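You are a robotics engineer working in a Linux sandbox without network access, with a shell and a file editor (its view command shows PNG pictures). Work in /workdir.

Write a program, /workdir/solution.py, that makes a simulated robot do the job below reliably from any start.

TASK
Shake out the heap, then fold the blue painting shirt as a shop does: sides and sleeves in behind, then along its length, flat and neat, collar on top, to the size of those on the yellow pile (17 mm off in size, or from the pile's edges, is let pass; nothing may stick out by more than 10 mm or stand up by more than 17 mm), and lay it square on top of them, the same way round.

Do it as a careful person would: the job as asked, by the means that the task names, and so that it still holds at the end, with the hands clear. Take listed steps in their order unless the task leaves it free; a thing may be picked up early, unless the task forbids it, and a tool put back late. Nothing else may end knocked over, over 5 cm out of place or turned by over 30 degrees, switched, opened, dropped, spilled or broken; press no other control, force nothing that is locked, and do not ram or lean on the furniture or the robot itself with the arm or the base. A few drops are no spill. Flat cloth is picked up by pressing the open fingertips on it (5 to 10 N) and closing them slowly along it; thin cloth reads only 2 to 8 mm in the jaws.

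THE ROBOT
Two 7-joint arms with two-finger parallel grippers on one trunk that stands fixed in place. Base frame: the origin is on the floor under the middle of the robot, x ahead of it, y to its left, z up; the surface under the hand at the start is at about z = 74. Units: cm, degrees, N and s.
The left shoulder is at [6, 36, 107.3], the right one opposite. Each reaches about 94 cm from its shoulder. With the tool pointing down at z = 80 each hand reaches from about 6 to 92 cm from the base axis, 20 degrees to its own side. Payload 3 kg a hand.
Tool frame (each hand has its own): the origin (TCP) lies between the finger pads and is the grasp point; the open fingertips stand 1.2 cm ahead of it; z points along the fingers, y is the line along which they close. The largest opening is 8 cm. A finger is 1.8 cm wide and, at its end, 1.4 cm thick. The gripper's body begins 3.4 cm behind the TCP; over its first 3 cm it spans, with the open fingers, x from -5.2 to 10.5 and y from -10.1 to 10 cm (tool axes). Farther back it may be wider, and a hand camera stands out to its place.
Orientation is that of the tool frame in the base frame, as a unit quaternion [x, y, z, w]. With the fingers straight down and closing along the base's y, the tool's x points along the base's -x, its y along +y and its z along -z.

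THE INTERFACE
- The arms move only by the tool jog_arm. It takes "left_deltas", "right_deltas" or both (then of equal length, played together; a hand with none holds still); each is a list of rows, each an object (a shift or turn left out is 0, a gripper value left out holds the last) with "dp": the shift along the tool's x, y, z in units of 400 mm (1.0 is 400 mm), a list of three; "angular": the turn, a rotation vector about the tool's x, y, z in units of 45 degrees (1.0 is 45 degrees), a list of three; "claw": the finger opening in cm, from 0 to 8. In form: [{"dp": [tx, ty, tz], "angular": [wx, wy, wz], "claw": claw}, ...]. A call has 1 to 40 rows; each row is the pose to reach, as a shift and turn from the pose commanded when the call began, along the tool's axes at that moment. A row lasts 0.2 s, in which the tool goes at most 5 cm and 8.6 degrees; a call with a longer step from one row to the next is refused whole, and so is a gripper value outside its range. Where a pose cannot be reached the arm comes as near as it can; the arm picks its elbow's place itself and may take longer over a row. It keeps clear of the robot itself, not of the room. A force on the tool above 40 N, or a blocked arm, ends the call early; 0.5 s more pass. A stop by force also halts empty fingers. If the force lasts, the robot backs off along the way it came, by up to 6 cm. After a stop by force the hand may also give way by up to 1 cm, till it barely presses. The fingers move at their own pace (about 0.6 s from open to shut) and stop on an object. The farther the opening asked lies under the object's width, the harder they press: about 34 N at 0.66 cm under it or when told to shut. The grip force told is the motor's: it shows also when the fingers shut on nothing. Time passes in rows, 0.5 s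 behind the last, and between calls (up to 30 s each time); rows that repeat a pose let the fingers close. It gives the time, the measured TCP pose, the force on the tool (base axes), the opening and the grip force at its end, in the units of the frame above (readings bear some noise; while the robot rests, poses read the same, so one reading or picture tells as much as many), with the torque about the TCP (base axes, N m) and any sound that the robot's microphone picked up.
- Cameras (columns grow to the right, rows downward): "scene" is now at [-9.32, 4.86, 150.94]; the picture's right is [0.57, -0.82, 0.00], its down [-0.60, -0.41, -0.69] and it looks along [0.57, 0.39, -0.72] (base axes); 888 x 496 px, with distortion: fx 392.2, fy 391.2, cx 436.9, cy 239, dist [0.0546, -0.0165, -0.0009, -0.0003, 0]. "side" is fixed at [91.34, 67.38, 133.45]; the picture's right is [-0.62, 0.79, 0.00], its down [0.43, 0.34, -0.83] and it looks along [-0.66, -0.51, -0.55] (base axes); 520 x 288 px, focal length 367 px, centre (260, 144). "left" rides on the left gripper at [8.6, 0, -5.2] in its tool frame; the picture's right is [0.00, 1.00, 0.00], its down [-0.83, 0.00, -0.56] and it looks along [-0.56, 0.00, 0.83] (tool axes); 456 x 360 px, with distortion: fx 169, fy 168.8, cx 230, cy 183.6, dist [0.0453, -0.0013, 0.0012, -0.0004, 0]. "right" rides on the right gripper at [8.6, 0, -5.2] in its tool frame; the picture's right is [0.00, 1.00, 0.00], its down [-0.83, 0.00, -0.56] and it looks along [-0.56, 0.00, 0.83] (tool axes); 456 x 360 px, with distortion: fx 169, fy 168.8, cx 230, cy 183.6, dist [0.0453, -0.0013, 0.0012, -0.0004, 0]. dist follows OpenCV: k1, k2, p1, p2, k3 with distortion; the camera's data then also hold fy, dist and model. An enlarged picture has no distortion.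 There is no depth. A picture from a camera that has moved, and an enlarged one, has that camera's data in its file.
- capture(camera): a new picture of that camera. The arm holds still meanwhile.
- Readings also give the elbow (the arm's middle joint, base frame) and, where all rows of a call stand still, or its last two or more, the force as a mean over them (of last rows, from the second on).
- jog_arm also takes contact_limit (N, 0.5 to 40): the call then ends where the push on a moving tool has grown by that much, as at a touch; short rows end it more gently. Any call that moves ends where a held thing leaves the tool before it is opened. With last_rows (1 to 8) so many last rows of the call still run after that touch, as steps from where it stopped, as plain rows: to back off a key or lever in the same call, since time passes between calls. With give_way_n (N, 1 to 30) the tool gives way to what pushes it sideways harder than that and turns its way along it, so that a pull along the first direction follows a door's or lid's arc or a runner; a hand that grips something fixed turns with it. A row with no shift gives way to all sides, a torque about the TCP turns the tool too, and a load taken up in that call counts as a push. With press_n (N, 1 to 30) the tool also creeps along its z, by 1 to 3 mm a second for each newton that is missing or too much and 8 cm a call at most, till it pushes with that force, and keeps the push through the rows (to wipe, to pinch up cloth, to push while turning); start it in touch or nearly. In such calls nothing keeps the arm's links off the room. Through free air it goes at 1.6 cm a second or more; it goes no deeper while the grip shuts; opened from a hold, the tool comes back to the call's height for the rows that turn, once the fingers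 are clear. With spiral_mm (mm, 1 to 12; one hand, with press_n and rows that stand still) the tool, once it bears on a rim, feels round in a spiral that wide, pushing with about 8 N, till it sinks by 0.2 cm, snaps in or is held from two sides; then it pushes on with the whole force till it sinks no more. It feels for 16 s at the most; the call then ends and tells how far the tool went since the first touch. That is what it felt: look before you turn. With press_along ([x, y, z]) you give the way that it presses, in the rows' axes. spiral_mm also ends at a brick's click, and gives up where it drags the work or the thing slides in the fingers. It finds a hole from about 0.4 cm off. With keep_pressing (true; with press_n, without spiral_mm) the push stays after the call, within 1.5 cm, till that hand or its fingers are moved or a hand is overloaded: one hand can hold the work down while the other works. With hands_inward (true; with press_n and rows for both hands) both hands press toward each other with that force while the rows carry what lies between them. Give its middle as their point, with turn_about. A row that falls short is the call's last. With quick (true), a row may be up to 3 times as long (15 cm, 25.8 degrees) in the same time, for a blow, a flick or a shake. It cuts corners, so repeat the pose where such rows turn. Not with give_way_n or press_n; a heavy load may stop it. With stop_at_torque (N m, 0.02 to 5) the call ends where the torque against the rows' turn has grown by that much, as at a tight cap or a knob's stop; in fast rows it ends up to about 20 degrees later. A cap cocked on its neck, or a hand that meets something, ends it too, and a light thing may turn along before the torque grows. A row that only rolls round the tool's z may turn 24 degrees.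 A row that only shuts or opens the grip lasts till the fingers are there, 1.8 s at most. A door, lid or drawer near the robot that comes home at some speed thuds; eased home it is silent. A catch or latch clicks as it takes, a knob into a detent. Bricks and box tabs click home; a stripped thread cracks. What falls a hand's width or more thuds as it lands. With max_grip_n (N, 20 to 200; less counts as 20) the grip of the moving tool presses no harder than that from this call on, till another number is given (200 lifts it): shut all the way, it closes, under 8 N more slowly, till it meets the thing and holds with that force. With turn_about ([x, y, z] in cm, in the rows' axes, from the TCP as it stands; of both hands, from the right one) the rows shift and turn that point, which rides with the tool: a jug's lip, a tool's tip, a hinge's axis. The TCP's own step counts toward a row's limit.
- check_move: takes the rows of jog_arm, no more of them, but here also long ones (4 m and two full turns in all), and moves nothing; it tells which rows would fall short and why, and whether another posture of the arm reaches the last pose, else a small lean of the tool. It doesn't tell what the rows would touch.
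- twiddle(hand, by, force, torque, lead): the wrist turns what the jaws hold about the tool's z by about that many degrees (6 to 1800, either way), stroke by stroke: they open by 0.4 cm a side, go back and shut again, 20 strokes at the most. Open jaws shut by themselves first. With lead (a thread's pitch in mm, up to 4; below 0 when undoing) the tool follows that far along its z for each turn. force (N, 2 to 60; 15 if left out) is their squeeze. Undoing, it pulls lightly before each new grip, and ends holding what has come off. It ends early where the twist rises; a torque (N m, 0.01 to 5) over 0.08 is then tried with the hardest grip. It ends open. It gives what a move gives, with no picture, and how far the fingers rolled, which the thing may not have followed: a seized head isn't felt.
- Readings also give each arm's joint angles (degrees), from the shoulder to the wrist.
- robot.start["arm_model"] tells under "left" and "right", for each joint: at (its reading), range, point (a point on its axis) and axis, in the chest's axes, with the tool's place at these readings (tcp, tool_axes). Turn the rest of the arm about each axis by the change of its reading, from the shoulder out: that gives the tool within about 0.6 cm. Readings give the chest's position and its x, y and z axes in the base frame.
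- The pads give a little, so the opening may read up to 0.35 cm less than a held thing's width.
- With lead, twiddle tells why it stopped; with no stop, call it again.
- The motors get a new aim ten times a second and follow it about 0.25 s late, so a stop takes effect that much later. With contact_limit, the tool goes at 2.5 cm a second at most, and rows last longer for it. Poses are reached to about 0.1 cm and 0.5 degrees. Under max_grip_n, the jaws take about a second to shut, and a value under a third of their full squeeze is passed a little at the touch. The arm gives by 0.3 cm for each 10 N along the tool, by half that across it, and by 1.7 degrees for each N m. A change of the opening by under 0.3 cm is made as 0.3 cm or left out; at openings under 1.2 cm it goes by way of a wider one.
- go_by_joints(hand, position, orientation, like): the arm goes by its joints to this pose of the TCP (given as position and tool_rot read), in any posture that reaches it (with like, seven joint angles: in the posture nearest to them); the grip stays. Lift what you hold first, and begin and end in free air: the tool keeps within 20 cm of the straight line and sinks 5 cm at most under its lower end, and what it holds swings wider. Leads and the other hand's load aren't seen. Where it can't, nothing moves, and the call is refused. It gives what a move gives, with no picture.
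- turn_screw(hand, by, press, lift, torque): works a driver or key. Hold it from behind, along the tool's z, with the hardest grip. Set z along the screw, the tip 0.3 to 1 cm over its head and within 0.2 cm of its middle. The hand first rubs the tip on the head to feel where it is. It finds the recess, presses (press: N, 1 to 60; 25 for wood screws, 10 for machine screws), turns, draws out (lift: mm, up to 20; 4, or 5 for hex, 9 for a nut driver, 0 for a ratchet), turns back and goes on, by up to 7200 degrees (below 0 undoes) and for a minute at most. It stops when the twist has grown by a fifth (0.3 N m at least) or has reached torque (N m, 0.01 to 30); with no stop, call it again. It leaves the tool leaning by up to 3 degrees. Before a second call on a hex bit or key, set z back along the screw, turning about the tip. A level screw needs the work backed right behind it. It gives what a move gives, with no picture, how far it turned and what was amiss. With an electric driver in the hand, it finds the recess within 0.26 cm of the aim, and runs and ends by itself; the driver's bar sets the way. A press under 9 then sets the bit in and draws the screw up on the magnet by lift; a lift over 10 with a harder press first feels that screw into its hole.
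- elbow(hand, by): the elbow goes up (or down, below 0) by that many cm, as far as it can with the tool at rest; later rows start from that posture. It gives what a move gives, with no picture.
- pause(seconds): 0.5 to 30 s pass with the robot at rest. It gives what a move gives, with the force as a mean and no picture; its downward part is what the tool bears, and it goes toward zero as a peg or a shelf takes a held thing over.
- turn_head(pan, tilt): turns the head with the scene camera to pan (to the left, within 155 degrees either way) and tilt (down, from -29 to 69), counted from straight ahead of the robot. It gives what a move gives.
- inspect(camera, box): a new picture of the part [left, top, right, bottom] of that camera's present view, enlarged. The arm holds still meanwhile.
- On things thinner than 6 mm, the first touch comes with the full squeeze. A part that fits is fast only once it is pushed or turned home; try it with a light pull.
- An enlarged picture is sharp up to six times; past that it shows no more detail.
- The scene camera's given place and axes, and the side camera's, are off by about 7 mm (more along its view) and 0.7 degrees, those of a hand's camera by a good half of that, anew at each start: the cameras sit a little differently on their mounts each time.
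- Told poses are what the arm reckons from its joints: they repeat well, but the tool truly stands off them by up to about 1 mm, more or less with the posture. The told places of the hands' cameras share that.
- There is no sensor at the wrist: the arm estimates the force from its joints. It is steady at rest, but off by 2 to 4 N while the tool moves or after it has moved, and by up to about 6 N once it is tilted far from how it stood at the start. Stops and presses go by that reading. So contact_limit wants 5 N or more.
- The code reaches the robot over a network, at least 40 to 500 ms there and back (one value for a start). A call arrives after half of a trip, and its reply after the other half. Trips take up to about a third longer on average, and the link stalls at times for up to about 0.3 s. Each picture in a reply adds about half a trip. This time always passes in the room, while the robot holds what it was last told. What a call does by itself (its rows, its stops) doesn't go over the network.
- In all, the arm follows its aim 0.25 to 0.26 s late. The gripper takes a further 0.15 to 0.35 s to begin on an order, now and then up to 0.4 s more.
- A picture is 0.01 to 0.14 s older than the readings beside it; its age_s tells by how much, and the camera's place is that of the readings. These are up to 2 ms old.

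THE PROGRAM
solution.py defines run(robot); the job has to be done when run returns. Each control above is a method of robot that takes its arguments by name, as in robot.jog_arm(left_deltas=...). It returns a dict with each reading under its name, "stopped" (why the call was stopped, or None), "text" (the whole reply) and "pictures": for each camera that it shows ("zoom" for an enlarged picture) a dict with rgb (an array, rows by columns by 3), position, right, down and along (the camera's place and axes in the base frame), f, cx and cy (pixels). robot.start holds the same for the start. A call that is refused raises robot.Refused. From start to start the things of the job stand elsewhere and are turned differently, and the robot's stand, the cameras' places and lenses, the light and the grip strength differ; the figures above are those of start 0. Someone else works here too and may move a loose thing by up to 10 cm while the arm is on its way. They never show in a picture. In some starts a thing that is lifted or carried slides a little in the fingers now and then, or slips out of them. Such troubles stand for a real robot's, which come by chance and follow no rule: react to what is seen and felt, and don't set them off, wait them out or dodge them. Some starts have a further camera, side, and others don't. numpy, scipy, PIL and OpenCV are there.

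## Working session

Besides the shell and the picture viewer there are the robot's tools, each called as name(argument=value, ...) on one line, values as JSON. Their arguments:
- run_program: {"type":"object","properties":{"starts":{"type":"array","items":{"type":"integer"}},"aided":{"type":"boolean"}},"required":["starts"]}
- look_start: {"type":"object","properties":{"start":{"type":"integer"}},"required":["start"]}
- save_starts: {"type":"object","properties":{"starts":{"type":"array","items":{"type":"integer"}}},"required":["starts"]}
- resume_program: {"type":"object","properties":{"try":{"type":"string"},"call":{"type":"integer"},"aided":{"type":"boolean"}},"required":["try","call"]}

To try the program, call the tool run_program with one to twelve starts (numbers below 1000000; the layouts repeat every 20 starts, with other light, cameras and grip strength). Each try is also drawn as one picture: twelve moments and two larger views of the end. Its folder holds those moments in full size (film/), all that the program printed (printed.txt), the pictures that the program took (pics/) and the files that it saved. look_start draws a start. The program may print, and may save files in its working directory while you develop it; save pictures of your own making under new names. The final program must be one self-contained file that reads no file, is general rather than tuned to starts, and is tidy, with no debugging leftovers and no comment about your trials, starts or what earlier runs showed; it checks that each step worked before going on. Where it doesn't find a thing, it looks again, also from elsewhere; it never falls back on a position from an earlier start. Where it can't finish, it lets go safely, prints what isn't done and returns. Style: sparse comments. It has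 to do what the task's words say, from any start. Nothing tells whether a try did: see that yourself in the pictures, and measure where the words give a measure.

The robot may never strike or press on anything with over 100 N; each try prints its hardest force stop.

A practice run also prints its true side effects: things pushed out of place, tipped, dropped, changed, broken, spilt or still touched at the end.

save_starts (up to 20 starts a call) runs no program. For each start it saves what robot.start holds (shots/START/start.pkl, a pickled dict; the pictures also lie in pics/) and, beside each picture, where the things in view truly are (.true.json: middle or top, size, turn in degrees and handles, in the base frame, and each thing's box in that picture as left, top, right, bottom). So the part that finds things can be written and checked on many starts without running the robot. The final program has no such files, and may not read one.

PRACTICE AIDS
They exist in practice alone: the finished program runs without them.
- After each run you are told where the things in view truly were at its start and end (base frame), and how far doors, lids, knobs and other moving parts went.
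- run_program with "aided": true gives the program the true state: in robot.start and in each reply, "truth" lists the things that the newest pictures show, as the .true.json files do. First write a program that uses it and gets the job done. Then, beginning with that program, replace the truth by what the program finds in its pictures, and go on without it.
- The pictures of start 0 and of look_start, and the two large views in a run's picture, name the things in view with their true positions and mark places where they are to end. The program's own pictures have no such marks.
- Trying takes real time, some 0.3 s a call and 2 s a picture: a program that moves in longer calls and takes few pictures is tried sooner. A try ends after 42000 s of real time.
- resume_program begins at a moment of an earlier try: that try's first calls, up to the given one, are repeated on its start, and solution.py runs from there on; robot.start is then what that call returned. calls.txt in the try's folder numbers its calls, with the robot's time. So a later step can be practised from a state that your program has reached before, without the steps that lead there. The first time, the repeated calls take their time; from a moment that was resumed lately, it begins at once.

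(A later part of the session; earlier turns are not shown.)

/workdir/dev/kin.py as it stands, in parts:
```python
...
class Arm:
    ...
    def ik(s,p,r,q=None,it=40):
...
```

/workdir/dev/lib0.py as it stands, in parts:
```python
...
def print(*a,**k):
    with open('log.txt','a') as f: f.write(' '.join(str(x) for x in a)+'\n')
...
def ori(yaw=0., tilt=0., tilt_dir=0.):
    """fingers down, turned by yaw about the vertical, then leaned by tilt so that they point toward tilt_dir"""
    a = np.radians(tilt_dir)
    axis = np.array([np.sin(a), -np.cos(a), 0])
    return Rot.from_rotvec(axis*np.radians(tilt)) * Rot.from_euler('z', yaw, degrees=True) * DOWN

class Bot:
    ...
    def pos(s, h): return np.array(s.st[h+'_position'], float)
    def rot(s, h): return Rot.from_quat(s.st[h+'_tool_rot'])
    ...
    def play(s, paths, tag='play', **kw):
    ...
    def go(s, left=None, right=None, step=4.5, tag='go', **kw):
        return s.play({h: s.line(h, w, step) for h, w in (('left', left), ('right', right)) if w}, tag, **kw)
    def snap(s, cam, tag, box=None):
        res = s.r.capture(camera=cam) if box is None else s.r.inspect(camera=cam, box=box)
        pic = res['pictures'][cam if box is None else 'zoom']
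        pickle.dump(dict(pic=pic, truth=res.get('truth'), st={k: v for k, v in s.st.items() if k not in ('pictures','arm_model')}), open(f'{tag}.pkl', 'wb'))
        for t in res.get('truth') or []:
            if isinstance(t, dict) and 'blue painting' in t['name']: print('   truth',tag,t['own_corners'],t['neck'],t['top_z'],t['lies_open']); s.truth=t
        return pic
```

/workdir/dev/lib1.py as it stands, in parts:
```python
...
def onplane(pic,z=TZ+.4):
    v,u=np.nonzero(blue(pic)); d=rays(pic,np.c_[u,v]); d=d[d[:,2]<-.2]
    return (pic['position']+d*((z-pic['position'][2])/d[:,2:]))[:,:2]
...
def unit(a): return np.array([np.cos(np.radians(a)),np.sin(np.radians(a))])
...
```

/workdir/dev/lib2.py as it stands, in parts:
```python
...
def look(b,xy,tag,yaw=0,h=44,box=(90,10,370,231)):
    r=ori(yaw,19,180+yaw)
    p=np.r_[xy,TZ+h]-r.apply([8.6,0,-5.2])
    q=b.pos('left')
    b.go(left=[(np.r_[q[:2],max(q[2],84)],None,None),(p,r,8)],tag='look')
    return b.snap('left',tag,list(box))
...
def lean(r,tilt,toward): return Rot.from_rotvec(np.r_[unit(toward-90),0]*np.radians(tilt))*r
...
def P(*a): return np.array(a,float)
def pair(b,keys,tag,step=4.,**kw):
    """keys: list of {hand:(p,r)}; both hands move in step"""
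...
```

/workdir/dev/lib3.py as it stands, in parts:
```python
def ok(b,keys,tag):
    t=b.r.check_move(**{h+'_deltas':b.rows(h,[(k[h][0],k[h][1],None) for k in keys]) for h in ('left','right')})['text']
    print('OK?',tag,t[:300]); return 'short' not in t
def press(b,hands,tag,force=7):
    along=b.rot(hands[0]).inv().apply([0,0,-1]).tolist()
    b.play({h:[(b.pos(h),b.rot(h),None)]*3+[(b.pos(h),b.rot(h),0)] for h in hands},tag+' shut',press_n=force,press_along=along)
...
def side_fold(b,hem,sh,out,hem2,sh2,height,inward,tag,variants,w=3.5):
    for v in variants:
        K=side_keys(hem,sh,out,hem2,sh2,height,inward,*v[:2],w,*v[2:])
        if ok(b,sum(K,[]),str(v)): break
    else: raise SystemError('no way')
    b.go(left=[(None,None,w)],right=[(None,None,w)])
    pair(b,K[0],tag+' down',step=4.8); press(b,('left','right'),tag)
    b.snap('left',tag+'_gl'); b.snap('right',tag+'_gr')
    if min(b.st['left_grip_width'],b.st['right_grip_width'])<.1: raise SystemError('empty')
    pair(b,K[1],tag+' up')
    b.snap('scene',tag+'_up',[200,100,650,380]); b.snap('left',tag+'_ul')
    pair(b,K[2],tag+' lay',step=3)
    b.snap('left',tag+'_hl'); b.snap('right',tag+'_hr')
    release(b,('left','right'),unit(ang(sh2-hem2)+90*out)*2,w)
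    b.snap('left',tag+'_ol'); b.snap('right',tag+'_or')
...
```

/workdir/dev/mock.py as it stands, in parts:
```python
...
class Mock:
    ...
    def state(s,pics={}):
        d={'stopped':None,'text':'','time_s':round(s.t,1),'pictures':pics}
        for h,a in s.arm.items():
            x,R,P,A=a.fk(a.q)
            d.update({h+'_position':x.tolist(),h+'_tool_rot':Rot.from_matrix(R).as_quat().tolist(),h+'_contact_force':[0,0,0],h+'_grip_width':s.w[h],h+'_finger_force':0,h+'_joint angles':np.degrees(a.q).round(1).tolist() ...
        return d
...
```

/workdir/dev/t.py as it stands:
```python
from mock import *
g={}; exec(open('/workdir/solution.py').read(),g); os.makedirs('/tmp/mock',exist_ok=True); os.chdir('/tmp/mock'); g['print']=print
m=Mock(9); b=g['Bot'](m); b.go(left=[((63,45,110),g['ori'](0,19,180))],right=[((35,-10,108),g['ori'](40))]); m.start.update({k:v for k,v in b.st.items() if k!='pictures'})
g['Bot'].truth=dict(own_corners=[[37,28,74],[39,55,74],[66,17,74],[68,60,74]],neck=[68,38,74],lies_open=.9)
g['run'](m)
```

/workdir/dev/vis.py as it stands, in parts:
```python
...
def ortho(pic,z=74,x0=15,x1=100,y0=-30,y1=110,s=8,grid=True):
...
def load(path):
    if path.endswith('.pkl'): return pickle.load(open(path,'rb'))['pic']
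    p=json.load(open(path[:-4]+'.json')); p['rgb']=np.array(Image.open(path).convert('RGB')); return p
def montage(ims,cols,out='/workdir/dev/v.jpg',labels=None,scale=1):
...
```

```bash
cd /workdir; cut -c1-220 runs/010*/log.txt; cd dev; python -c "
from vis import *
d='../runs/010_start9/'
ims=[load(d+f'B_{k}.pkl')['rgb'] for k in 'gl gr ul hl hr ol or'.split()]+[cv2.resize(load(d+'B_up.pkl')['rgb'],(456,300))]
montage(ims,3,labels='gl gr ul hl hr ol or up end'.split())"
```

```text
[go] t=138.5 real=5 stop=None l:[72.1 45.9 98. ] F[-1.7, -0.1, -0.1] w8.0 r:[ 35.   -5.  100.1] F[-1.1, 0.1, -0.1] w7.95
OK? (45, 0, 15, 18, 18, 0) every row is in reach
[go] t=140.9 real=12 stop=None l:[72.  46.  97.9] F[-1.6, -0.3, 0.3] w3.51 r:[ 35.   -5.  100.1] F[-1.2, 0.1, -0.1] w3.55
[B down] t=146.2 real=41 stop=None l:[74.9 46.9 76.2] F[-0.3, -0.2, 1.9] w3.51 r:[38.3 41.2 76.2] F[-1.8, -1.9, 0.7] w3.55
[B shut] t=147.4 real=65 stop=None l:[74.9 46.9 75.9] F[0.1, 0.0, 2.1] w3.51 r:[38.3 41.2 75.8] F[-2.1, -0.2, 0.9] w3.55
    ! right hand out of reach, approached as far as the arm can: row 3 (row 3: joint 3 at its end (1 is at the shoulder); short by 0.0 cm and 0.0 degrees)
   truth B_gl [[39.3, 24.9, 74.2], [36.3, 46.4, 75.6], [66.5, 50.3, 74.1], [71.2, 37.2, 75.0]] [80.4, 38.0, 74.5] 76.7 0.74
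   truth B_gr [[39.3, 24.9, 74.2], [36.3, 46.4, 75.6], [66.5, 50.3, 74.1], [71.2, 37.2, 75.0]] [80.4, 38.0, 74.5] 76.7 0.74
[B up] t=150.1 real=90 stop=None l:[77.6 32.7 91.2] F[0.1, 0.5, -1.1] w3.51 r:[40.6 26.6 92.1] F[-1.5, 0.7, 2.3] w3.55
   truth B_up [[39.3, 24.9, 74.2], [36.3, 46.3, 75.6], [66.5, 50.3, 74.1], [71.2, 37.2, 75.0]] [80.4, 38.0, 74.5] 76.7 0.74
   truth B_ul [[39.3, 24.9, 74.2], [36.3, 46.3, 75.6], [66.5, 50.3, 74.1], [71.2, 37.2, 75.0]] [80.4, 38.0, 74.5] 76.7 0.74
[B lay] t=153.0 real=104 stop=None l:[75.4 47.4 76.5] F[-0.2, -0.1, 1.5] w3.51 r:[38.4 41.6 77. ] F[-1.5, 0.9, 1.2] w3.55
   truth B_hl [[39.3, 24.9, 74.2], [36.3, 46.3, 75.6], [66.5, 50.3, 74.1], [71.2, 37.2, 75.0]] [80.4, 38.0, 74.5] 76.7 0.74
   truth B_hr [[39.3, 24.9, 74.2], [36.3, 46.3, 75.6], [66.5, 50.3, 74.1], [71.2, 37.2, 75.0]] [80.4, 38.0, 74.5] 76.7 0.74
[open] t=154.8 real=131 stop=None l:[75.1 49.4 84.5] F[-0.6, 0.8, 0.1] w3.51 r:[38.1 43.5 85.4] F[-1.1, 0.6, 0.1] w3.55
   truth B_ol [[39.3, 24.9, 74.2], [36.3, 46.3, 75.6], [66.5, 50.3, 74.1], [71.2, 37.2, 75.0]] [80.4, 38.0, 74.5] 76.7 0.74
   truth B_or [[39.3, 24.9, 74.2], [36.3, 46.3, 75.6], [66.5, 50.3, 74.1], [71.2, 37.2, 75.0]] [80.4, 38.0, 74.5] 76.7 0.74
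CHECK go right hand would fall short: row 3, 4, 5, 6, 7, 8, 9, 10, 11, 12, 13 (row 3: the arm would meet the other arm; short by 3.4 cm and 0.0 degrees; another posture of the arm reaches the last pose)
```

View /workdir/dev/v.jpg

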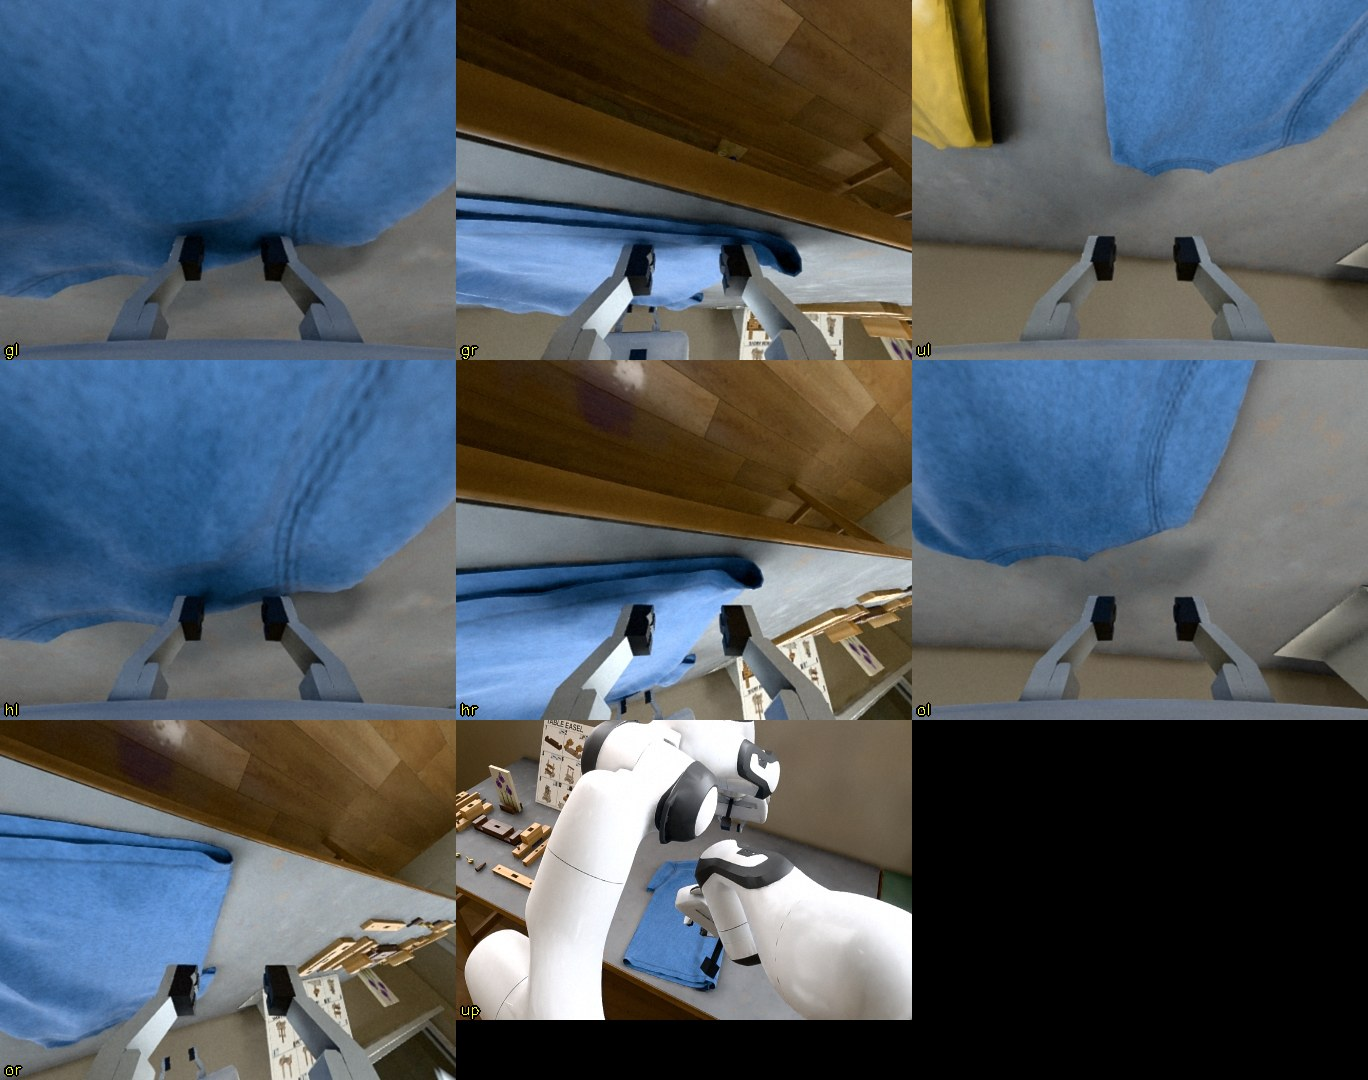

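```bash
cd /workdir/dev; python -c "
import pickle,glob,numpy as np
st=pickle.load(open('/workdir/shots/0/start.pkl','rb'))
for h in ('left','right'): print(h,st['arm_model'][h])
for f in ['009_start9/A_gl','009_start9/A_ul','009_start9/A_hl','009_start9/A','010_start9/B_gl','010_start9/B_ul','010_start9/B_hl','010_start9/B_ol']:
    s=pickle.load(open('../runs/'+f+'.pkl','rb'))['st']; print(f,s['right_position'],s['right_joint angles'],s['right_elbow'],'| L',s['left_joint angles'],s['left_elbow'])
"
```

```text
left {'at': [-14.41, -23.12, -2.72, 139.08, -1.13, 64.04, -16.35], 'range': [[-164.0, 164.0], [-99.0, 99.0], [-164.0, 164.0], [6.0, 174.0], [-164.0, 164.0], [-33.0, 179.0], [-209.0, 119.0]], 'point': [[6.0, 36.0, 0.0], [6.0, 36.0, 0.0], [-6.02, 32.91, 29.06], [1.22, 35.18, 32.3], [37.76, 46.1, 22.9], [37.76, 46.1, 22.9], [46.2, 48.58, 12.19]], 'axis': [[0.0, 0.0, -1.0], [-0.2488, 0.9685, 0.0], [0.3803, 0.0977, -0.9197], [-0.2908, 0.9566, -0.0186], [-0.8625, -0.2537, 0.4379], [-0.2825, 0.9593, -0.0008], [0.0, 0.0009, 1.0]], 'slides': [False, False, False, False, False, False, False], 'tcp': [46.2, 48.57, 2.19], 'tool_axes': [[-1.0, -0.0011, 0.0], [-0.0011, 1.0, -0.0009], [0.0, -0.0009, -1.0]]}
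right {'at': [42.1, -5.07, 6.3, 118.75, 0.6, 66.31, 48.06], 'range': [[-164.0, 164.0], [-99.0, 99.0], [-164.0, 164.0], [6.0, 174.0], [-164.0, 164.0], [-33.0, 179.0], [-209.0, 119.0]], 'point': [[6.0, -36.0, 0.0], [6.0, -36.0, 0.0], [3.93, -37.87, 31.48], [9.38, -31.72, 32.2], [35.0, -3.02, 24.31], [35.0, -3.02, 24.31], [40.87, 3.53, 13.61]], 'axis': [[0.0, 0.0, 1.0], [-0.6704, 0.742, 0.0], [-0.0655, -0.0592, 0.9961], [-0.7474, 0.6643, -0.0097], [0.6111, 0.6817, -0.4021], [-0.7446, 0.6675, 0.0], [-0.0003, -0.0004, -1.0]], 'slides': [False, False, False, False, False, False, False], 'tcp': [40.87, 3.53, 3.61], 'tool_axes': [[-1.0, -0.0011, 0.0003], [-0.0011, 1.0, -0.0004], [-0.0003, -0.0004, -1.0]]}
009_start9/A_gl [39.57, 30.74, 75.46] [45.0, 65.2, 27.1, 69.3, -31.6, 52.5, 81.0] [25.8, -10.9, 113.91] | L [-1.0, 54.3, 8.4, 84.2, -10.4, 42.1, 8.2] [36.4, 35.3, 119.1]
009_start9/A_ul [36.46, 49.07, 98.79] [47.6, 72.3, 48.6, 44.8, -23.5, 36.3, 56.7] [22.79, -8.39, 111.68] | L [-7.4, 32.0, -5.6, 86.6, -18.9, 62.5, 6.8] [29.41, 39.79, 129.7]
009_start9/A_hl [41.11, 22.65, 76.48] [23.0, 55.1, 34.6, 102.5, -34.5, 19.2, 63.2] [31.58, -20.1, 119.8] | L [11.1, 60.1, -2.5, 70.2, -19.7, 58.3, 31.4] [37.0, 30.3, 115.9]
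009_start9/A [34.99, -5.02, 100.1] [-72.9, 30.2, 120.8, 145.5, -31.5, 55.5, 50.9] [16.39, -45.6, 136.7] | L [-4.5, 22.1, 1.4, 84.0, -1.5, 92.5, -3.1] [25.51, 37.29, 133.51]
010_start9/B_gl [38.32, 41.17, 75.85] [-100.3, -89.9, 140.5, 26.2, 29.2, 56.9, 44.8] [16.81, -5.81, 101.02] | L [2.9, 52.7, -13.9, 87.9, 16.5, 41.3, -9.8] [36.1, 36.49, 120.1]
010_start9/B_ul [40.62, 26.58, 92.12] [-81.8, -38.9, 137.3, 106.3, 107.5, 35.7, -39.5] [8.02, -10.91, 128.1] | L [14.6, 40.3, -15.3, 84.7, 11.9, 56.4, 4.6] [32.21, 31.4, 126.29]
010_start9/B_hl [38.45, 41.57, 77.03] [-89.5, -83.5, 130.3, 50.2, 68.9, 45.9, 21.4] [12.01, -3.92, 105.6] | L [1.3, 52.6, -12.7, 86.4, 15.4, 42.7, -9.7] [36.0, 37.21, 120.1]
010_start9/B_ol [38.14, 43.54, 85.39] [-89.4, -78.6, 126.4, 47.6, 66.2, 53.1, 25.5] [12.3, -4.01, 108.7] | L [0.8, 44.0, -14.3, 88.9, 13.5, 48.8, -10.2] [33.71, 37.7, 124.49]
```

```bash
cd /workdir/dev; cat >> lib3.py <<'E'
def joints(b,h,p,r,like):
    return b.note(b.r.go_by_joints(hand=h,position=list(map(float,p)),orientation=r.as_quat().tolist(),like=like),'joints')
def park_right(b): return [(b.pos('right')+[3,-12,2],None,8),((55,-8,100),ori(20),8)]
_note=Bot.note
def note(s,res,tag):
    _note(s,res,tag); print('      q',s.st['left_joint angles'],s.st['right_joint angles']); return res
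Bot.note=note
E
cat > r6.py <<'E'
def run(robot):
    b=Bot(robot)
    b.go(left=[((72,46,100),ori(9))])
    joints(b,'right',(42,22,88),ori(20),[55,35,5,105,-5,45,80])
    side_fold(b,P(38.6,41.5),P(74.9,46.9),1,P(38.5,42),P(74.8,47.4),16,15,'B',[(45,0,25,22,20,0),(45,-20,25,22,20,0),(45,-20,35,22,20,0),(45,-20,50,22,20,0)])
    b.go(right=park_right(b),left=[(b.pos('left')+[0,0,15],None,8)])
    look(b,(59,36),'B',h=42)
E
sed -i "s/if min(b.st\['left_grip_width'\],b.st\['right_grip_width'\])<.1: raise SystemError('empty')/if not all(.1<b.st[h+'_grip_width']<1.5 for h in ('left','right')): raise SystemError('empty')/" lib3.py
cat >> mock.py <<'E'
def _gbj(s,hand,position,orientation,like=None):
    a=s.arm[hand]; a.q,e,an=a.ik(np.array(position),Rot.from_quat(orientation),np.radians(like) if like else None,it=60); s.t+=2.5
    if e>.3 or an>1.5: print('   !!! GBJ SHORT',e,an)
    return s.state()
Mock.go_by_joints=_gbj
E
cat lib0.py lib1.py lib2.py lib3.py r6.py > ../solution.py; python t.py | cut -c1-200
```

```text
[go] t=2.1 real=0 stop=None l:[ 63.  45. 110.] F[0, 0, 0] w8 r:[ 35. -10. 108.] F[0, 0, 0] w8
      q [-14.9, 16.6, 8.0, 89.9, -4.5, 92.6, -6.3] [45.7, -28.4, -3.6, 145.7, -1.9, 62.7, 3.5]
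[go] t=3.4 real=0 stop=None l:[ 72.  46. 100.] F[0, 0, 0] w8 r:[ 35. -10. 108.] F[0, 0, 0] w8
      q [-14.1, 24.5, 6.3, 95.6, -3.0, 60.1, 2.2] [45.7, -28.4, -3.6, 145.7, -1.9, 62.7, 3.5]
[joints] t=5.9 real=0 stop=None l:[ 72.  46. 100.] F[0, 0, 0] w8 r:[42. 22. 88.] F[0, 0, 0] w8
      q [-14.1, 24.5, 6.3, 95.6, -3.0, 60.1, 2.2] [48.7, 36.6, 11.0, 95.4, -8.7, 48.8, 43.3]
OK? (45, 0, 25, 22, 20, 0) 
[go] t=6.8 real=0 stop=None l:[ 72.  46. 100.] F[0, 0, 0] w3.5 r:[42. 22. 88.] F[0, 0, 0] w3.5
      q [-13.9, 24.5, 6.1, 95.6, -2.9, 60.1, 2.1] [49.1, 36.6, 10.6, 95.4, -8.4, 48.8, 43.1]
[B down] t=9.5 real=0 stop=None l:[74.9 46.9 76.2] F[0, 0, 0] w3.5 r:[38.3 41.3 76.4] F[0, 0, 0] w3.5
      q [-11.9, 51.1, 3.3, 88.5, -4.0, 40.5, 1.7] [68.7, 74.6, 0.2, 48.8, -20.0, 40.0, 48.8]
[B shut] t=11.0 real=0 stop=None l:[74.9 46.9 76.2] F[0, 0, 0] w0.4 r:[38.3 41.3 76.4] F[0, 0, 0] w0.4
      q [-11.7, 51.1, 3.1, 88.5, -3.7, 40.4, 1.6] [69.1, 74.6, -0.4, 48.9, -19.2, 39.9, 48.5]
[B up] t=13.9 real=0 stop=None l:[77.6 32.7 91.2] F[0, 0, 0] w0.4 r:[40.7 26.5 92.2] F[0, 0, 0] w0.4
      q [-0.8, 39.4, 4.4, 84.7, -3.3, 56.1, 12.9] [15.0, 45.9, 46.5, 116.1, -11.4, -11.3, 22.3]
[B lay] t=17.2 real=0 stop=None l:[75.4 47.5 76.5] F[0, 0, 0] w0.4 r:[38.4 41.6 77.2] F[0, 0, 0] w0.4
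      q [-11.0, 51.6, 1.8, 86.9, -2.2, 41.5, 0.3] [62.1, 70.1, 7.8, 60.6, -4.3, 23.5, 34.9]
[open] t=19.5 real=0 stop=None l:[75.1 49.5 84.5] F[0, 0, 0] w3.5 r:[38.1 43.6 85.6] F[0, 0, 0] w3.5
      q [-12.5, 42.9, 1.8, 89.2, -1.7, 47.9, -1.6] [63.7, 63.8, 6.6, 59.0, -2.5, 31.3, 35.4]
[go] t=23.4 real=0 stop=None l:[75.1 49.5 99.5] F[0, 0, 0] w8.0 r:[ 55.  -8. 100.] F[0, 0, 0] w8.0
      q [-12.2, 31.5, 1.4, 85.0, -0.8, 63.5, -2.1] [30.0, 7.3, -0.3, 120.4, 0.0, 52.4, 9.7]
[look] t=25.3 real=0 stop=None l:[ 65.4  36.  108.3] F[0, 0, 0] w8.0 r:[ 55.  -8. 100.] F[0, 0, 0] w8.0
      q [-4.4, 20.4, 5.3, 86.7, -1.6, 92.0, 1.1] [30.0, 7.3, -0.3, 120.4, 0.0, 52.4, 9.7]
```

resume_program(try="009_start9", call=87, aided=true)

```text
start 9: the program ran to its end; ended at 162 s after 26 calls; force stops 0; side effects: none; picture: runs/011_start9/film.png
truly, at the start (base frame, cm): blue painting shirt middle [56.6, 37.8, 77.0], its own corners (two of the hem, then the upper outer ends) [[63.7, 38.6, 74.2], [58.2, 37.9, 74.1], [53.0, 47.9, 74.1], [62.6, 30.2, 74.1]], the middle of its top edge [48.0, 40.4, 74.4], 20% lying open; folded yellow painting shirt middle [68.7, 7.2, 77.1], turned -106.0 degrees
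truly, at the end (base frame, cm): blue painting shirt middle [61.1, 35.6, 74.9], its own corners (two of the hem, then the upper outer ends) [[39.6, 25.1, 74.2], [38.9, 39.0, 74.2], [71.5, 36.0, 75.3], [70.8, 37.9, 74.1]], the middle of its top edge [80.3, 39.3, 74.4], 59% lying open; orange paint pan middle [54.0, -19.5, 74.7], turned -89.0 degrees; teal paint pan middle [60.5, -19.5, 74.7], turned -86.0 degrees; brown paint pan middle [67.0, -19.5, 74.7], turned -92.0 degrees; beige paint pan middle [54.0, -24.7, 74.7], turned -87.0 degrees; folded yellow painting shirt middle [69.1, 7.0, 77.1], turned -106.0 degrees; pink paint pan middle [60.5, -24.7, 74.7], turned -93.0 degrees; yellow paint pan middle [67.0, -24.7, 74.7], turned -90.0 degrees; folded yellow painting shirt middle [69.9, 7.1, 75.0], turned -109.0 degrees; purple paint pan middle [73.5, -19.5, 74.7], turned -89.0 degrees; blue paint pan middle [54.0, -29.9, 74.7], turned -94.0 degrees; grey paint pan middle [60.5, -29.9, 74.7], turned -91.0 degrees; green paint pan middle [73.5, -24.7, 74.7], turned -87.0 degrees; black paint pan middle [67.0, -29.9, 74.7], turned -88.0 degrees; red paint pan middle [73.5, -29.9, 74.7], turned -94.0 degrees
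```

```bash
cd /workdir; cut -c1-220 runs/011*/log.txt; cd dev; python -c "
from vis import *
d='../runs/011_start9/'
ims=[load(d+f'B_{k}.pkl')['rgb'] for k in 'gl gr ul hl hr ol or'.split()]+[cv2.resize(load(d+'B_up.pkl')['rgb'],(456,300)),cv2.resize(ortho(load(d+'B.pkl'),74.4,30,90,5,75),(420,360))]
montage(ims,3,labels='gl gr ul hl hr ol or up end'.split())"
```

```text
[go] t=138.5 real=5 stop=None l:[72.1 46.  99.9] F[-2.1, 0.6, 0.0] w8.0 r:[ 35.   -5.  100.1] F[-1.2, -0.5, -0.5] w7.95
      q [-7.5, 24.6, -1.2, 95.2, 0.2, 60.4, 0.2] [-72.9, 30.2, 120.8, 145.5, -31.5, 55.5, 51.0]
[joints] t=142.2 real=13 stop=None l:[72.1 46.  99.9] F[-1.1, 0.9, -0.5] w8.0 r:[42. 22. 88.] F[-1.3, -1.1, -0.5] w7.95
      q [-7.5, 24.6, -1.2, 95.2, 0.2, 60.4, 0.2] [31.8, 40.9, 31.3, 94.5, -25.7, 52.0, 53.2]
OK? (45, 0, 25, 22, 20, 0) every row is in reach
[go] t=143.9 real=18 stop=None l:[72.1 46.  99.9] F[-1.2, 0.8, -0.5] w3.51 r:[42. 22. 88.] F[-1.1, -1.2, -0.6] w3.55
      q [-7.5, 24.6, -1.2, 95.2, 0.2, 60.4, 0.2] [31.8, 40.9, 31.4, 94.5, -25.8, 52.0, 53.2]
[B down] t=146.8 real=34 stop=None l:[74.9 46.8 76.1] F[-0.6, 1.2, 0.4] w3.51 r:[38.3 41.3 76.4] F[-1.8, -0.2, 0.8] w3.55
      q [-9.6, 51.1, 0.8, 88.6, -0.8, 40.2, -0.1] [59.9, 76.2, 18.2, 47.8, -41.8, 43.8, 55.3]
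[B shut] t=149.3 real=77 stop=None l:[75.  46.9 75.5] F[-0.3, 0.2, 6.7] w0.38 r:[38.5 41.5 75.8] F[-0.8, -1.2, 7.1] w0.18
      q [-9.8, 52.0, 0.9, 88.0, -0.6, 39.7, -0.3] [60.5, 78.7, 18.2, 44.0, -41.2, 44.5, 54.1]
   truth B_gl [[39.5, 25.1, 74.2], [36.7, 45.0, 75.2], [66.8, 50.1, 74.1], [71.0, 37.6, 74.3]] [80.1, 39.3, 74.6] 76.5 0.72
   truth B_gr [[39.5, 25.1, 74.2], [36.7, 45.0, 75.2], [66.8, 50.1, 74.1], [71.0, 37.6, 74.3]] [80.1, 39.3, 74.6] 76.5 0.72
[B up] t=151.8 real=132 stop=None l:[77.6 32.6 90.6] F[-1.5, 1.7, -0.2] w0.38 r:[40.6 26.4 91.9] F[0.3, 0.3, 1.4] w0.18
      q [1.4, 39.9, 1.7, 84.4, -1.8, 56.1, 12.4] [17.2, 45.8, 39.4, 113.0, -40.4, -12.1, 50.7]
   truth B_up [[39.5, 25.2, 74.2], [40.1, 29.8, 86.8], [71.7, 34.3, 77.2], [71.0, 37.6, 74.4]] [81.1, 33.5, 80.8] 91.3 0.27
   truth B_ul [[39.5, 25.2, 74.2], [40.2, 30.1, 86.9], [71.7, 34.7, 77.2], [71.0, 37.6, 74.4]] [81.3, 32.6, 80.8] 91.3 0.27
[B lay] t=154.7 real=193 stop=None l:[75.4 47.5 76.6] F[-0.3, -1.0, 1.9] w0.38 r:[38.4 41.6 77.2] F[-1.0, -0.5, 2.0] w0.18
      q [-9.9, 51.3, 0.6, 87.3, -0.6, 41.0, -0.5] [50.4, 74.0, 26.6, 58.8, -35.5, 27.4, 49.6]
   truth B_hl [[39.6, 25.1, 74.2], [38.9, 39.4, 74.2], [71.5, 36.1, 75.3], [70.8, 37.9, 74.1]] [80.2, 39.4, 74.4] 76.9 0.57
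   truth B_hr [[39.6, 25.1, 74.2], [38.9, 39.4, 74.2], [71.5, 36.1, 75.3], [70.8, 37.9, 74.1]] [80.2, 39.3, 74.4] 76.9 0.57
[open] t=156.6 real=225 stop=None l:[75.1 49.4 84.6] F[-1.3, 0.3, -0.6] w3.48 r:[38.1 43.6 85.6] F[0.0, -0.9, 0.0] w3.48
      q [-11.5, 42.8, 0.6, 89.1, -0.2, 48.2, -2.3] [51.1, 67.7, 28.5, 57.6, -32.6, 34.9, 48.4]
   truth B_ol [[39.6, 25.1, 74.2], [38.9, 39.0, 74.2], [71.5, 36.0, 75.3], [70.8, 37.9, 74.1]] [80.3, 39.3, 74.4] 76.9 0.59
   truth B_or [[39.6, 25.1, 74.2], [38.9, 39.0, 74.2], [71.5, 36.0, 75.3], [70.8, 37.9, 74.1]] [80.3, 39.3, 74.4] 76.9 0.59
[go] t=160.1 real=236 stop=None l:[75.2 49.4 99.6] F[-1.3, 1.5, -0.3] w7.95 r:[55.3 -8.  99.9] F[-0.9, -1.2, 0.0] w8.0
      q [-11.4, 31.4, 0.5, 84.9, -0.1, 63.5, -2.3] [-14.4, 11.0, 45.4, 119.7, -9.5, 53.1, 16.0]
[look] t=162.0 real=243 stop=None l:[ 65.4  35.9 108.3] F[-2.0, 0.5, 0.6] w7.95 r:[55.2 -8.  99.9] F[-1.2, -0.5, 0.2] w8.0
      q [-3.8, 20.2, 4.6, 86.9, -1.5, 91.8, 1.1] [-14.3, 11.0, 45.4, 119.6, -9.7, 53.2, 16.1]
   truth B [[39.6, 25.1, 74.2], [38.9, 39.0, 74.2], [71.5, 36.0, 75.3], [70.8, 37.9, 74.1]] [80.3, 39.3, 74.4] 76.9 0.59
```

View /workdir/dev/v.jpg

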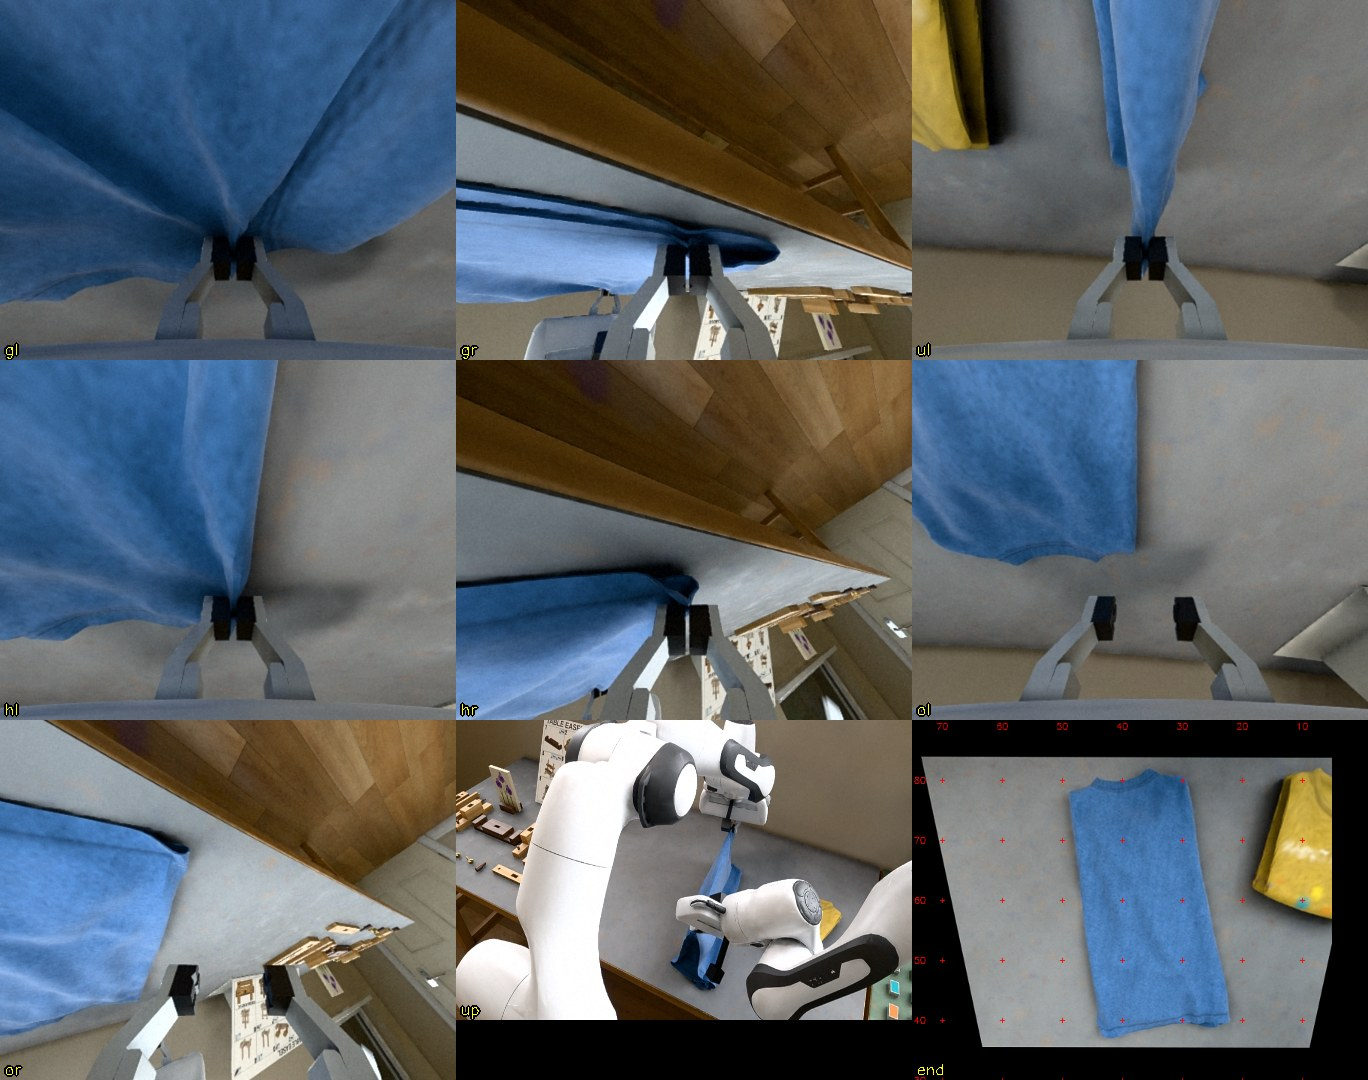

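```bash
cd /workdir/dev; python -c "
from vis import *
exec(open('lib0.py').read()); exec(open('lib1.py').read()); del print
d='../runs/011_start9/'
p=load(d+'B.pkl'); Q=onplane(p,74.6)
u=unit(7.5); v=unit(97.5); s=Q@u; t=Q@v
print(s.min(),s.max())
for a in np.arange(s.min()+1,s.max(),3): k=abs(s-a)<.3; print(round(a,1),t[k].min().round(1),t[k].max().round(1),np.ptp(t[k]).round(1))
print([t for t in pickle.load(open(d+'B.pkl','rb'))['truth'] if 'shirt' in t['name']])
montage([ortho(p,74.6,32,86,2,56,s=16)],1)"
```

```text
41.81293650874719 85.64323264239191
42.8 16.8 38.1 21.3
45.8 16.7 38.5 21.8
48.8 16.6 38.1 21.5
51.8 16.9 38.4 21.5
54.8 17.3 38.5 21.2
57.8 17.6 38.6 21.0
60.8 17.8 38.5 20.8
63.8 17.9 38.4 20.5
66.8 18.2 38.4 20.2
69.8 18.3 38.2 19.9
72.8 18.3 38.3 20.0
75.8 18.3 38.3 20.0
78.8 18.2 38.3 20.0
81.8 18.5 38.2 19.7
84.8 22.6 34.1 11.5
[{'name': 'blue painting shirt', 'centre': [61.1, 35.6, 74.9], 'corners': [[37.7, 43.2, 74.2], [40.6, 22.0, 74.2], [80.5, 30.2, 75.2], [77.6, 48.6, 75.6]], 'top_z': 76.9, 'own_corners': [[39.6, 25.1, 74.2], [38.9, 39.0, 74.2], [71.5, 36.0, 75.3], [70.8, 37.9, 74.1]], 'lies_open': 0.59, 'neck': [80.3, 39.3, 74.4]}, {'name': 'folded yellow painting shirt', 'centre': [69.1, 7.0, 77.1], 'size': [18.9, 22.9, 2.1], 'yaw': -106.0, 'tilt': 0, 'foot_top_z': [76.1, 78.2]}, {'name': 'folded yellow painting shirt', 'centre': [69.9, 7.1, 75.0], 'size': [18.9, 22.9, 2.1], 'yaw': -109.0, 'tilt': 0, 'foot_top_z': [73.8, 76.2]}]
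```

View /workdir/dev/v.jpg

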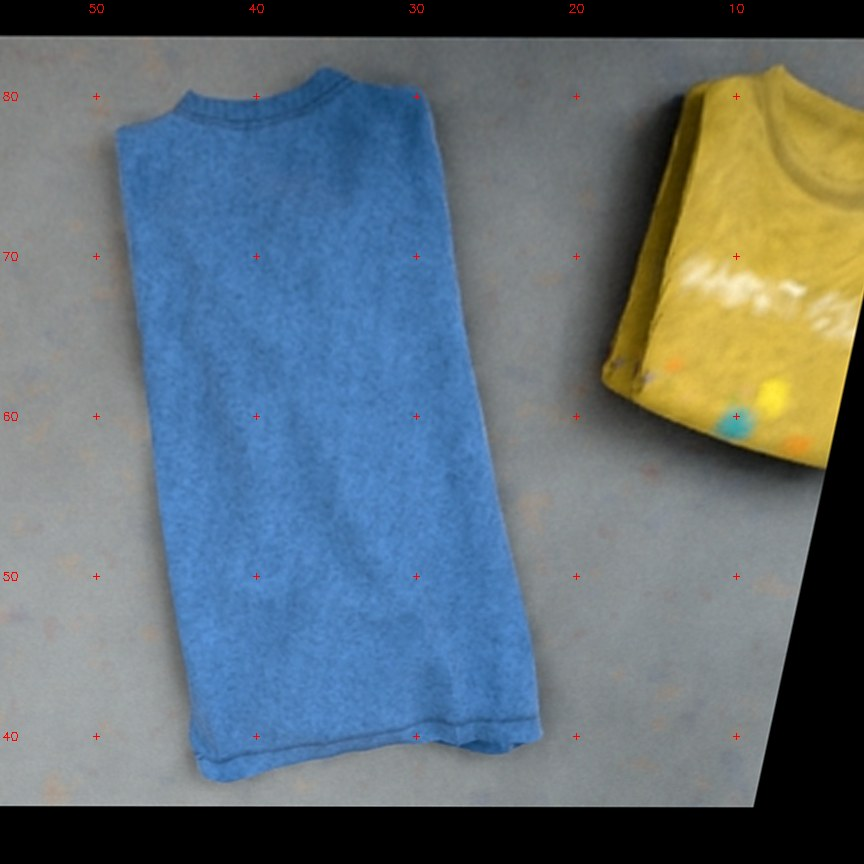

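```bash
cd /workdir/dev; tail -1 ../runs/011_start9/calls.txt; cat > r7.py <<'E'
def run(robot):
    b=Bot(robot); w=5
    psi=7.5; c=unit(psi)*63.2+unit(psi+90)*28.2; W=15
    def hold(c,psi,z,tR=22,tL=12,dl=-20,back=0,W=W):
        v=unit(psi+90)*W/2
        rR=lean(ori(psi+90+dl,tR,psi+90+dl),back,psi); rL=lean(ori(psi-90,tL,psi-90),back,psi)
        return {h:(np.r_[c+s*v,z]-r.apply([0,0,.9]),r) for h,s,r in (('right',-1,rR),('left',1,rL))}
    pc,pa=P(69.1,7.0),-16; u=unit(pa); top=78.2
    K1=[hold(c,psi,84),hold(c,psi,76.2)]
    K2=[hold(c,psi,80,W=W+.4),hold(c,psi,103,W=W+.4),hold(pc+u*12,pa,104,15,15,-10,W=W+.4)]
    K3=[hold(pc+u*13,pa,top+21,15,15,-10,W=W+.4),hold(pc-u*4,pa,top+6.5,15,15,-10,25,W=W+.4),dict(hold(pc-u*10.2,pa,top+2,15,15,-10,35,W=W+.4),step=2)]
    b.go(left=[((58,50,98),ori(-82),w)],right=[((56,15,92),ori(77,15,77),w)])
    if not ok(b,K1+K2+K3,'mid'): return
    pair(b,K1,'down'); press(b,('left','right'),'mid')
    b.snap('left','M_gl'); b.snap('right','M_gr')
    if not all(.1<b.st[h+'_grip_width']<1.8 for h in ('left','right')): return
    pair(b,K2,'up'); b.snap('scene','M_up',[300,100,700,380]); b.snap('left','M_ul'); b.snap('right','M_ur')
    pair(b,K3,'lay',step=3); b.snap('left','M_hl'); b.snap('right','M_hr')
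    paths={}
    for h in ('left','right'):
        p,r=b.pos(h),b.rot(h); s=np.r_[-u,0]
        paths[h]=[(p+[0,0,.5],r,3),(p+s*1.5+[0,0,1],r,3),(p+s*3+[0,0,2],r,3),(p+s*4+[0,0,5],r,3),(p+s*4+[0,0,9],r,3)]
    b.play(paths,'open')
    b.snap('left','M_ol'); b.snap('right','M_or')
    b.go(right=[(pc_up:=P(55,-18,102),ori(40),8)],left=[((55,25,102),ori(-60),8)])
    b.snap('scene','M_s',[450,160,650,300])
    look(b,pc,'M',yaw=-16,h=36)
E
cat lib0.py lib1.py lib2.py lib3.py r7.py > ../solution.py; python t.py | cut -c1-200
```

```text
113 162.1 s inspect
[go] t=2.1 real=0 stop=None l:[ 63.  45. 110.] F[0, 0, 0] w8 r:[ 35. -10. 108.] F[0, 0, 0] w8
      q [-14.9, 16.6, 8.0, 89.9, -4.5, 92.6, -6.3] [45.7, -28.4, -3.6, 145.7, -1.9, 62.7, 3.5]
[go] t=5.0 real=0 stop=None l:[58. 50. 98.] F[0, 0, 0] w5.0 r:[56. 15. 92.] F[0, 0, 0] w5.0
      q [-22.3, 4.9, 7.3, 126.9, -0.8, 48.3, -96.5] [44.5, 32.9, 0.1, 98.3, 13.3, 36.8, -42.2]
OK? mid 
[down] t=6.9 real=0 stop=None l:[58.  43.8 77.1] F[0, 0, 0] w5.0 r:[59.9 28.4 77. ] F[0, 0, 0] w5.0
      q [-21.6, 30.0, 11.3, 129.3, 16.5, 22.9, -109.6] [47.6, 73.1, 2.5, 51.5, 13.8, 36.9, -39.2]
[mid shut] t=8.4 real=0 stop=None l:[58.  43.8 77.1] F[0, 0, 0] w0.4 r:[59.9 28.4 77. ] F[0, 0, 0] w0.4
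      q [-21.0, 30.0, 10.7, 129.3, 17.2, 23.0, -110.1] [47.7, 73.1, 2.4, 51.5, 14.0, 37.0, -39.3]
   !!! SHORT {'left': (np.float64(1.6), np.float64(1.6), 17, [9.0, 58.0, 14.0, 34.0, 3.0, 87.0, -89.0])}
[up] t=13.3 real=0 stop=None l:[ 81.4  11.7 104.5] F[0, 0, 0] w0.4 r:[ 78.4  -3.9 104.9] F[0, 0, 0] w0.4
      q [9.3, 58.3, 13.8, 33.9, 3.2, 86.7, -89.4] [25.2, 42.3, -5.4, 62.7, 15.2, 64.7, -47.7]
   !!! SHORT {'left': (np.float64(21.7), np.float64(33.1), 13, [11.0, 99.0, 1.0, 6.0, 22.0, 77.0, -109.0])}
[lay] t=17.7 real=1 stop=None l:[80.6 13.5 72.7] F[0, 0, 0] w0.4 r:[56.6  2.3 80.9] F[0, 0, 0] w0.4
      q [11.5, 99.0, 1.1, 6.0, 22.0, 76.9, -109.2] [81.3, 48.3, -39.6, 125.3, 9.1, -13.3, -18.7]
   !!! SHORT {'left': (np.float64(7.9), np.float64(13.9), 4, [11.0, 97.0, -1.0, 6.0, 23.0, 92.0, -106.0])}
[open] t=20.0 real=1 stop=None l:[76.3 14.8 73.8] F[0, 0, 0] w3.0 r:[52.8  3.4 89.9] F[0, 0, 0] w3.0
      q [10.5, 97.1, -0.8, 6.0, 23.3, 92.4, -105.5] [99.4, 37.3, -53.9, 133.3, 13.0, -4.9, -22.7]
   !!! SHORT {'left': (np.float64(15.4), np.float64(33.8), 8, [12.0, 76.0, -5.0, 6.0, 6.0, 132.0, -47.0])}
[go] t=23.1 real=1 stop=None l:[69.8 22.5 98.9] F[0, 0, 0] w8.0 r:[ 55. -18. 102.] F[0, 0, 0] w8.0
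      q [12.1, 75.6, -5.4, 6.0, 5.7, 132.2, -47.4] [89.1, -2.7, -68.5, 127.7, -3.2, 53.3, -17.5]
   !!! SHORT {'left': (np.float64(2.9), np.float64(3.7), 6, [23.0, 65.0, 2.0, 21.0, 1.0, 109.0, 8.0])}
[look] t=25.5 real=1 stop=None l:[ 72.7   6.3 101.6] F[0, 0, 0] w8.0 r:[ 55. -18. 102.] F[0, 0, 0] w8.0
      q [22.8, 65.4, 1.9, 20.6, 0.9, 109.1, 8.1] [89.1, -2.7, -68.5, 127.7, -3.2, 53.3, -17.5]
```

```bash
cd /workdir/dev; sed -i 's/hold(pc+u\*12,pa,104,15,15,-10,W=W+.4)/hold(pc+u*11,pa,103,15,15,-10,25,W=W+.4)/; s/hold(pc+u\*13,pa,top+21,15,15,-10,W=W+.4)/hold(pc+u*12.5,pa,top+21,15,15,-10,25,W=W+.4)/' r7.py; cat lib0.py lib1.py lib2.py lib3.py r7.py > ../solution.py; python t.py | cut -c1-200
```

```text
[go] t=2.1 real=0 stop=None l:[ 63.  45. 110.] F[0, 0, 0] w8 r:[ 35. -10. 108.] F[0, 0, 0] w8
      q [-14.9, 16.6, 8.0, 89.9, -4.5, 92.6, -6.3] [45.7, -28.4, -3.6, 145.7, -1.9, 62.7, 3.5]
[go] t=5.0 real=0 stop=None l:[58. 50. 98.] F[0, 0, 0] w5.0 r:[56. 15. 92.] F[0, 0, 0] w5.0
      q [-22.3, 4.9, 7.3, 126.9, -0.8, 48.3, -96.5] [44.5, 32.9, 0.1, 98.3, 13.3, 36.8, -42.2]
OK? mid 
[down] t=6.9 real=0 stop=None l:[58.  43.8 77.1] F[0, 0, 0] w5.0 r:[59.9 28.4 77. ] F[0, 0, 0] w5.0
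      q [-21.6, 30.0, 11.3, 129.3, 16.5, 22.9, -109.6] [47.6, 73.1, 2.5, 51.5, 13.8, 36.9, -39.2]
[mid shut] t=8.4 real=0 stop=None l:[58.  43.8 77.1] F[0, 0, 0] w0.4 r:[59.9 28.4 77. ] F[0, 0, 0] w0.4
      q [-21.0, 30.0, 10.7, 129.3, 17.2, 23.0, -110.1] [47.7, 73.1, 2.4, 51.5, 14.0, 37.0, -39.3]
[up] t=13.3 real=0 stop=None l:[ 81.5  11.7 103.8] F[0, 0, 0] w0.4 r:[ 77.1  -3.5 103.8] F[0, 0, 0] w0.4
      q [3.8, 35.6, 15.6, 82.0, 10.3, 39.4, -101.3] [36.7, 31.1, -13.8, 91.4, 0.7, 27.7, -41.0]
[lay] t=17.7 real=0 stop=None l:[61.  17.6 80.9] F[0, 0, 0] w0.4 r:[56.6  2.3 80.9] F[0, 0, 0] w0.4
      q [-28.5, 44.9, 47.4, 135.5, 20.8, -22.5, -131.9] [81.8, 48.6, -41.5, 125.5, 2.3, -13.3, -12.1]
[open] t=20.0 real=0 stop=None l:[57.2 18.7 89.9] F[0, 0, 0] w3.0 r:[52.8  3.4 89.9] F[0, 0, 0] w3.0
      q [-44.1, 27.0, 61.9, 147.9, 15.5, -15.3, -119.1] [99.0, 36.9, -54.7, 133.6, 5.4, -5.0, -16.3]
[go] t=22.9 real=0 stop=None l:[ 55.  25. 102.] F[0, 0, 0] w8.0 r:[ 55. -18. 102.] F[0, 0, 0] w8.0
      q [-31.0, -5.9, 43.1, 131.6, 5.0, 52.8, -51.1] [85.8, -2.4, -65.2, 127.7, -2.7, 53.3, -17.8]
   !!! SHORT {'left': (np.float64(2.9), np.float64(3.5), 7, [20.0, 59.0, 11.0, 32.0, -6.0, 104.0, 10.0])}
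[look] t=25.5 real=0 stop=None l:[ 72.7   6.4 101.6] F[0, 0, 0] w8.0 r:[ 55. -18. 102.] F[0, 0, 0] w8.0
      q [19.5, 59.4, 11.1, 32.2, -6.5, 104.1, 9.9] [85.8, -2.4, -65.2, 127.7, -2.7, 53.3, -17.8]
```

```bash
cd /workdir/dev; sed -i "s/look(b,pc,'M',yaw=-16,h=36)/look(b,P(63,10),'M',yaw=-16,h=34,box=(110,80,350,260))/" r7.py; cat lib0.py lib1.py lib2.py lib3.py r7.py > ../solution.py; python t.py | grep -c '!!!'
```

```text
0
```

resume_program(try="011_start9", call=113, aided=true)

```text
start 9: the program ran to its end; ended at 171 s after 8 calls; force stops 0; side effects: class shirt is still touched; picture: runs/012_start9/film.png
truly, at the start (base frame, cm): blue painting shirt middle [56.6, 37.8, 77.0], its own corners (two of the hem, then the upper outer ends) [[63.7, 38.6, 74.2], [58.2, 37.9, 74.1], [53.0, 47.9, 74.1], [62.6, 30.2, 74.1]], the middle of its top edge [48.0, 40.4, 74.4], 20% lying open; folded yellow painting shirt middle [68.7, 7.2, 77.1], turned -106.0 degrees
truly, at the end (base frame, cm): blue painting shirt middle [61.1, 35.7, 74.9], its own corners (two of the hem, then the upper outer ends) [[39.7, 25.1, 74.2], [39.0, 39.0, 74.2], [71.4, 36.0, 75.3], [70.8, 37.9, 74.1]], the middle of its top edge [80.3, 39.3, 74.4], 58% lying open; folded yellow painting shirt middle [69.9, 7.1, 75.0], turned -109.0 degrees; folded yellow painting shirt middle [69.1, 7.0, 77.1], turned -106.0 degrees; picture ledge middle [60.5, 87.2, 74.8], turned 0.0 degrees
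```

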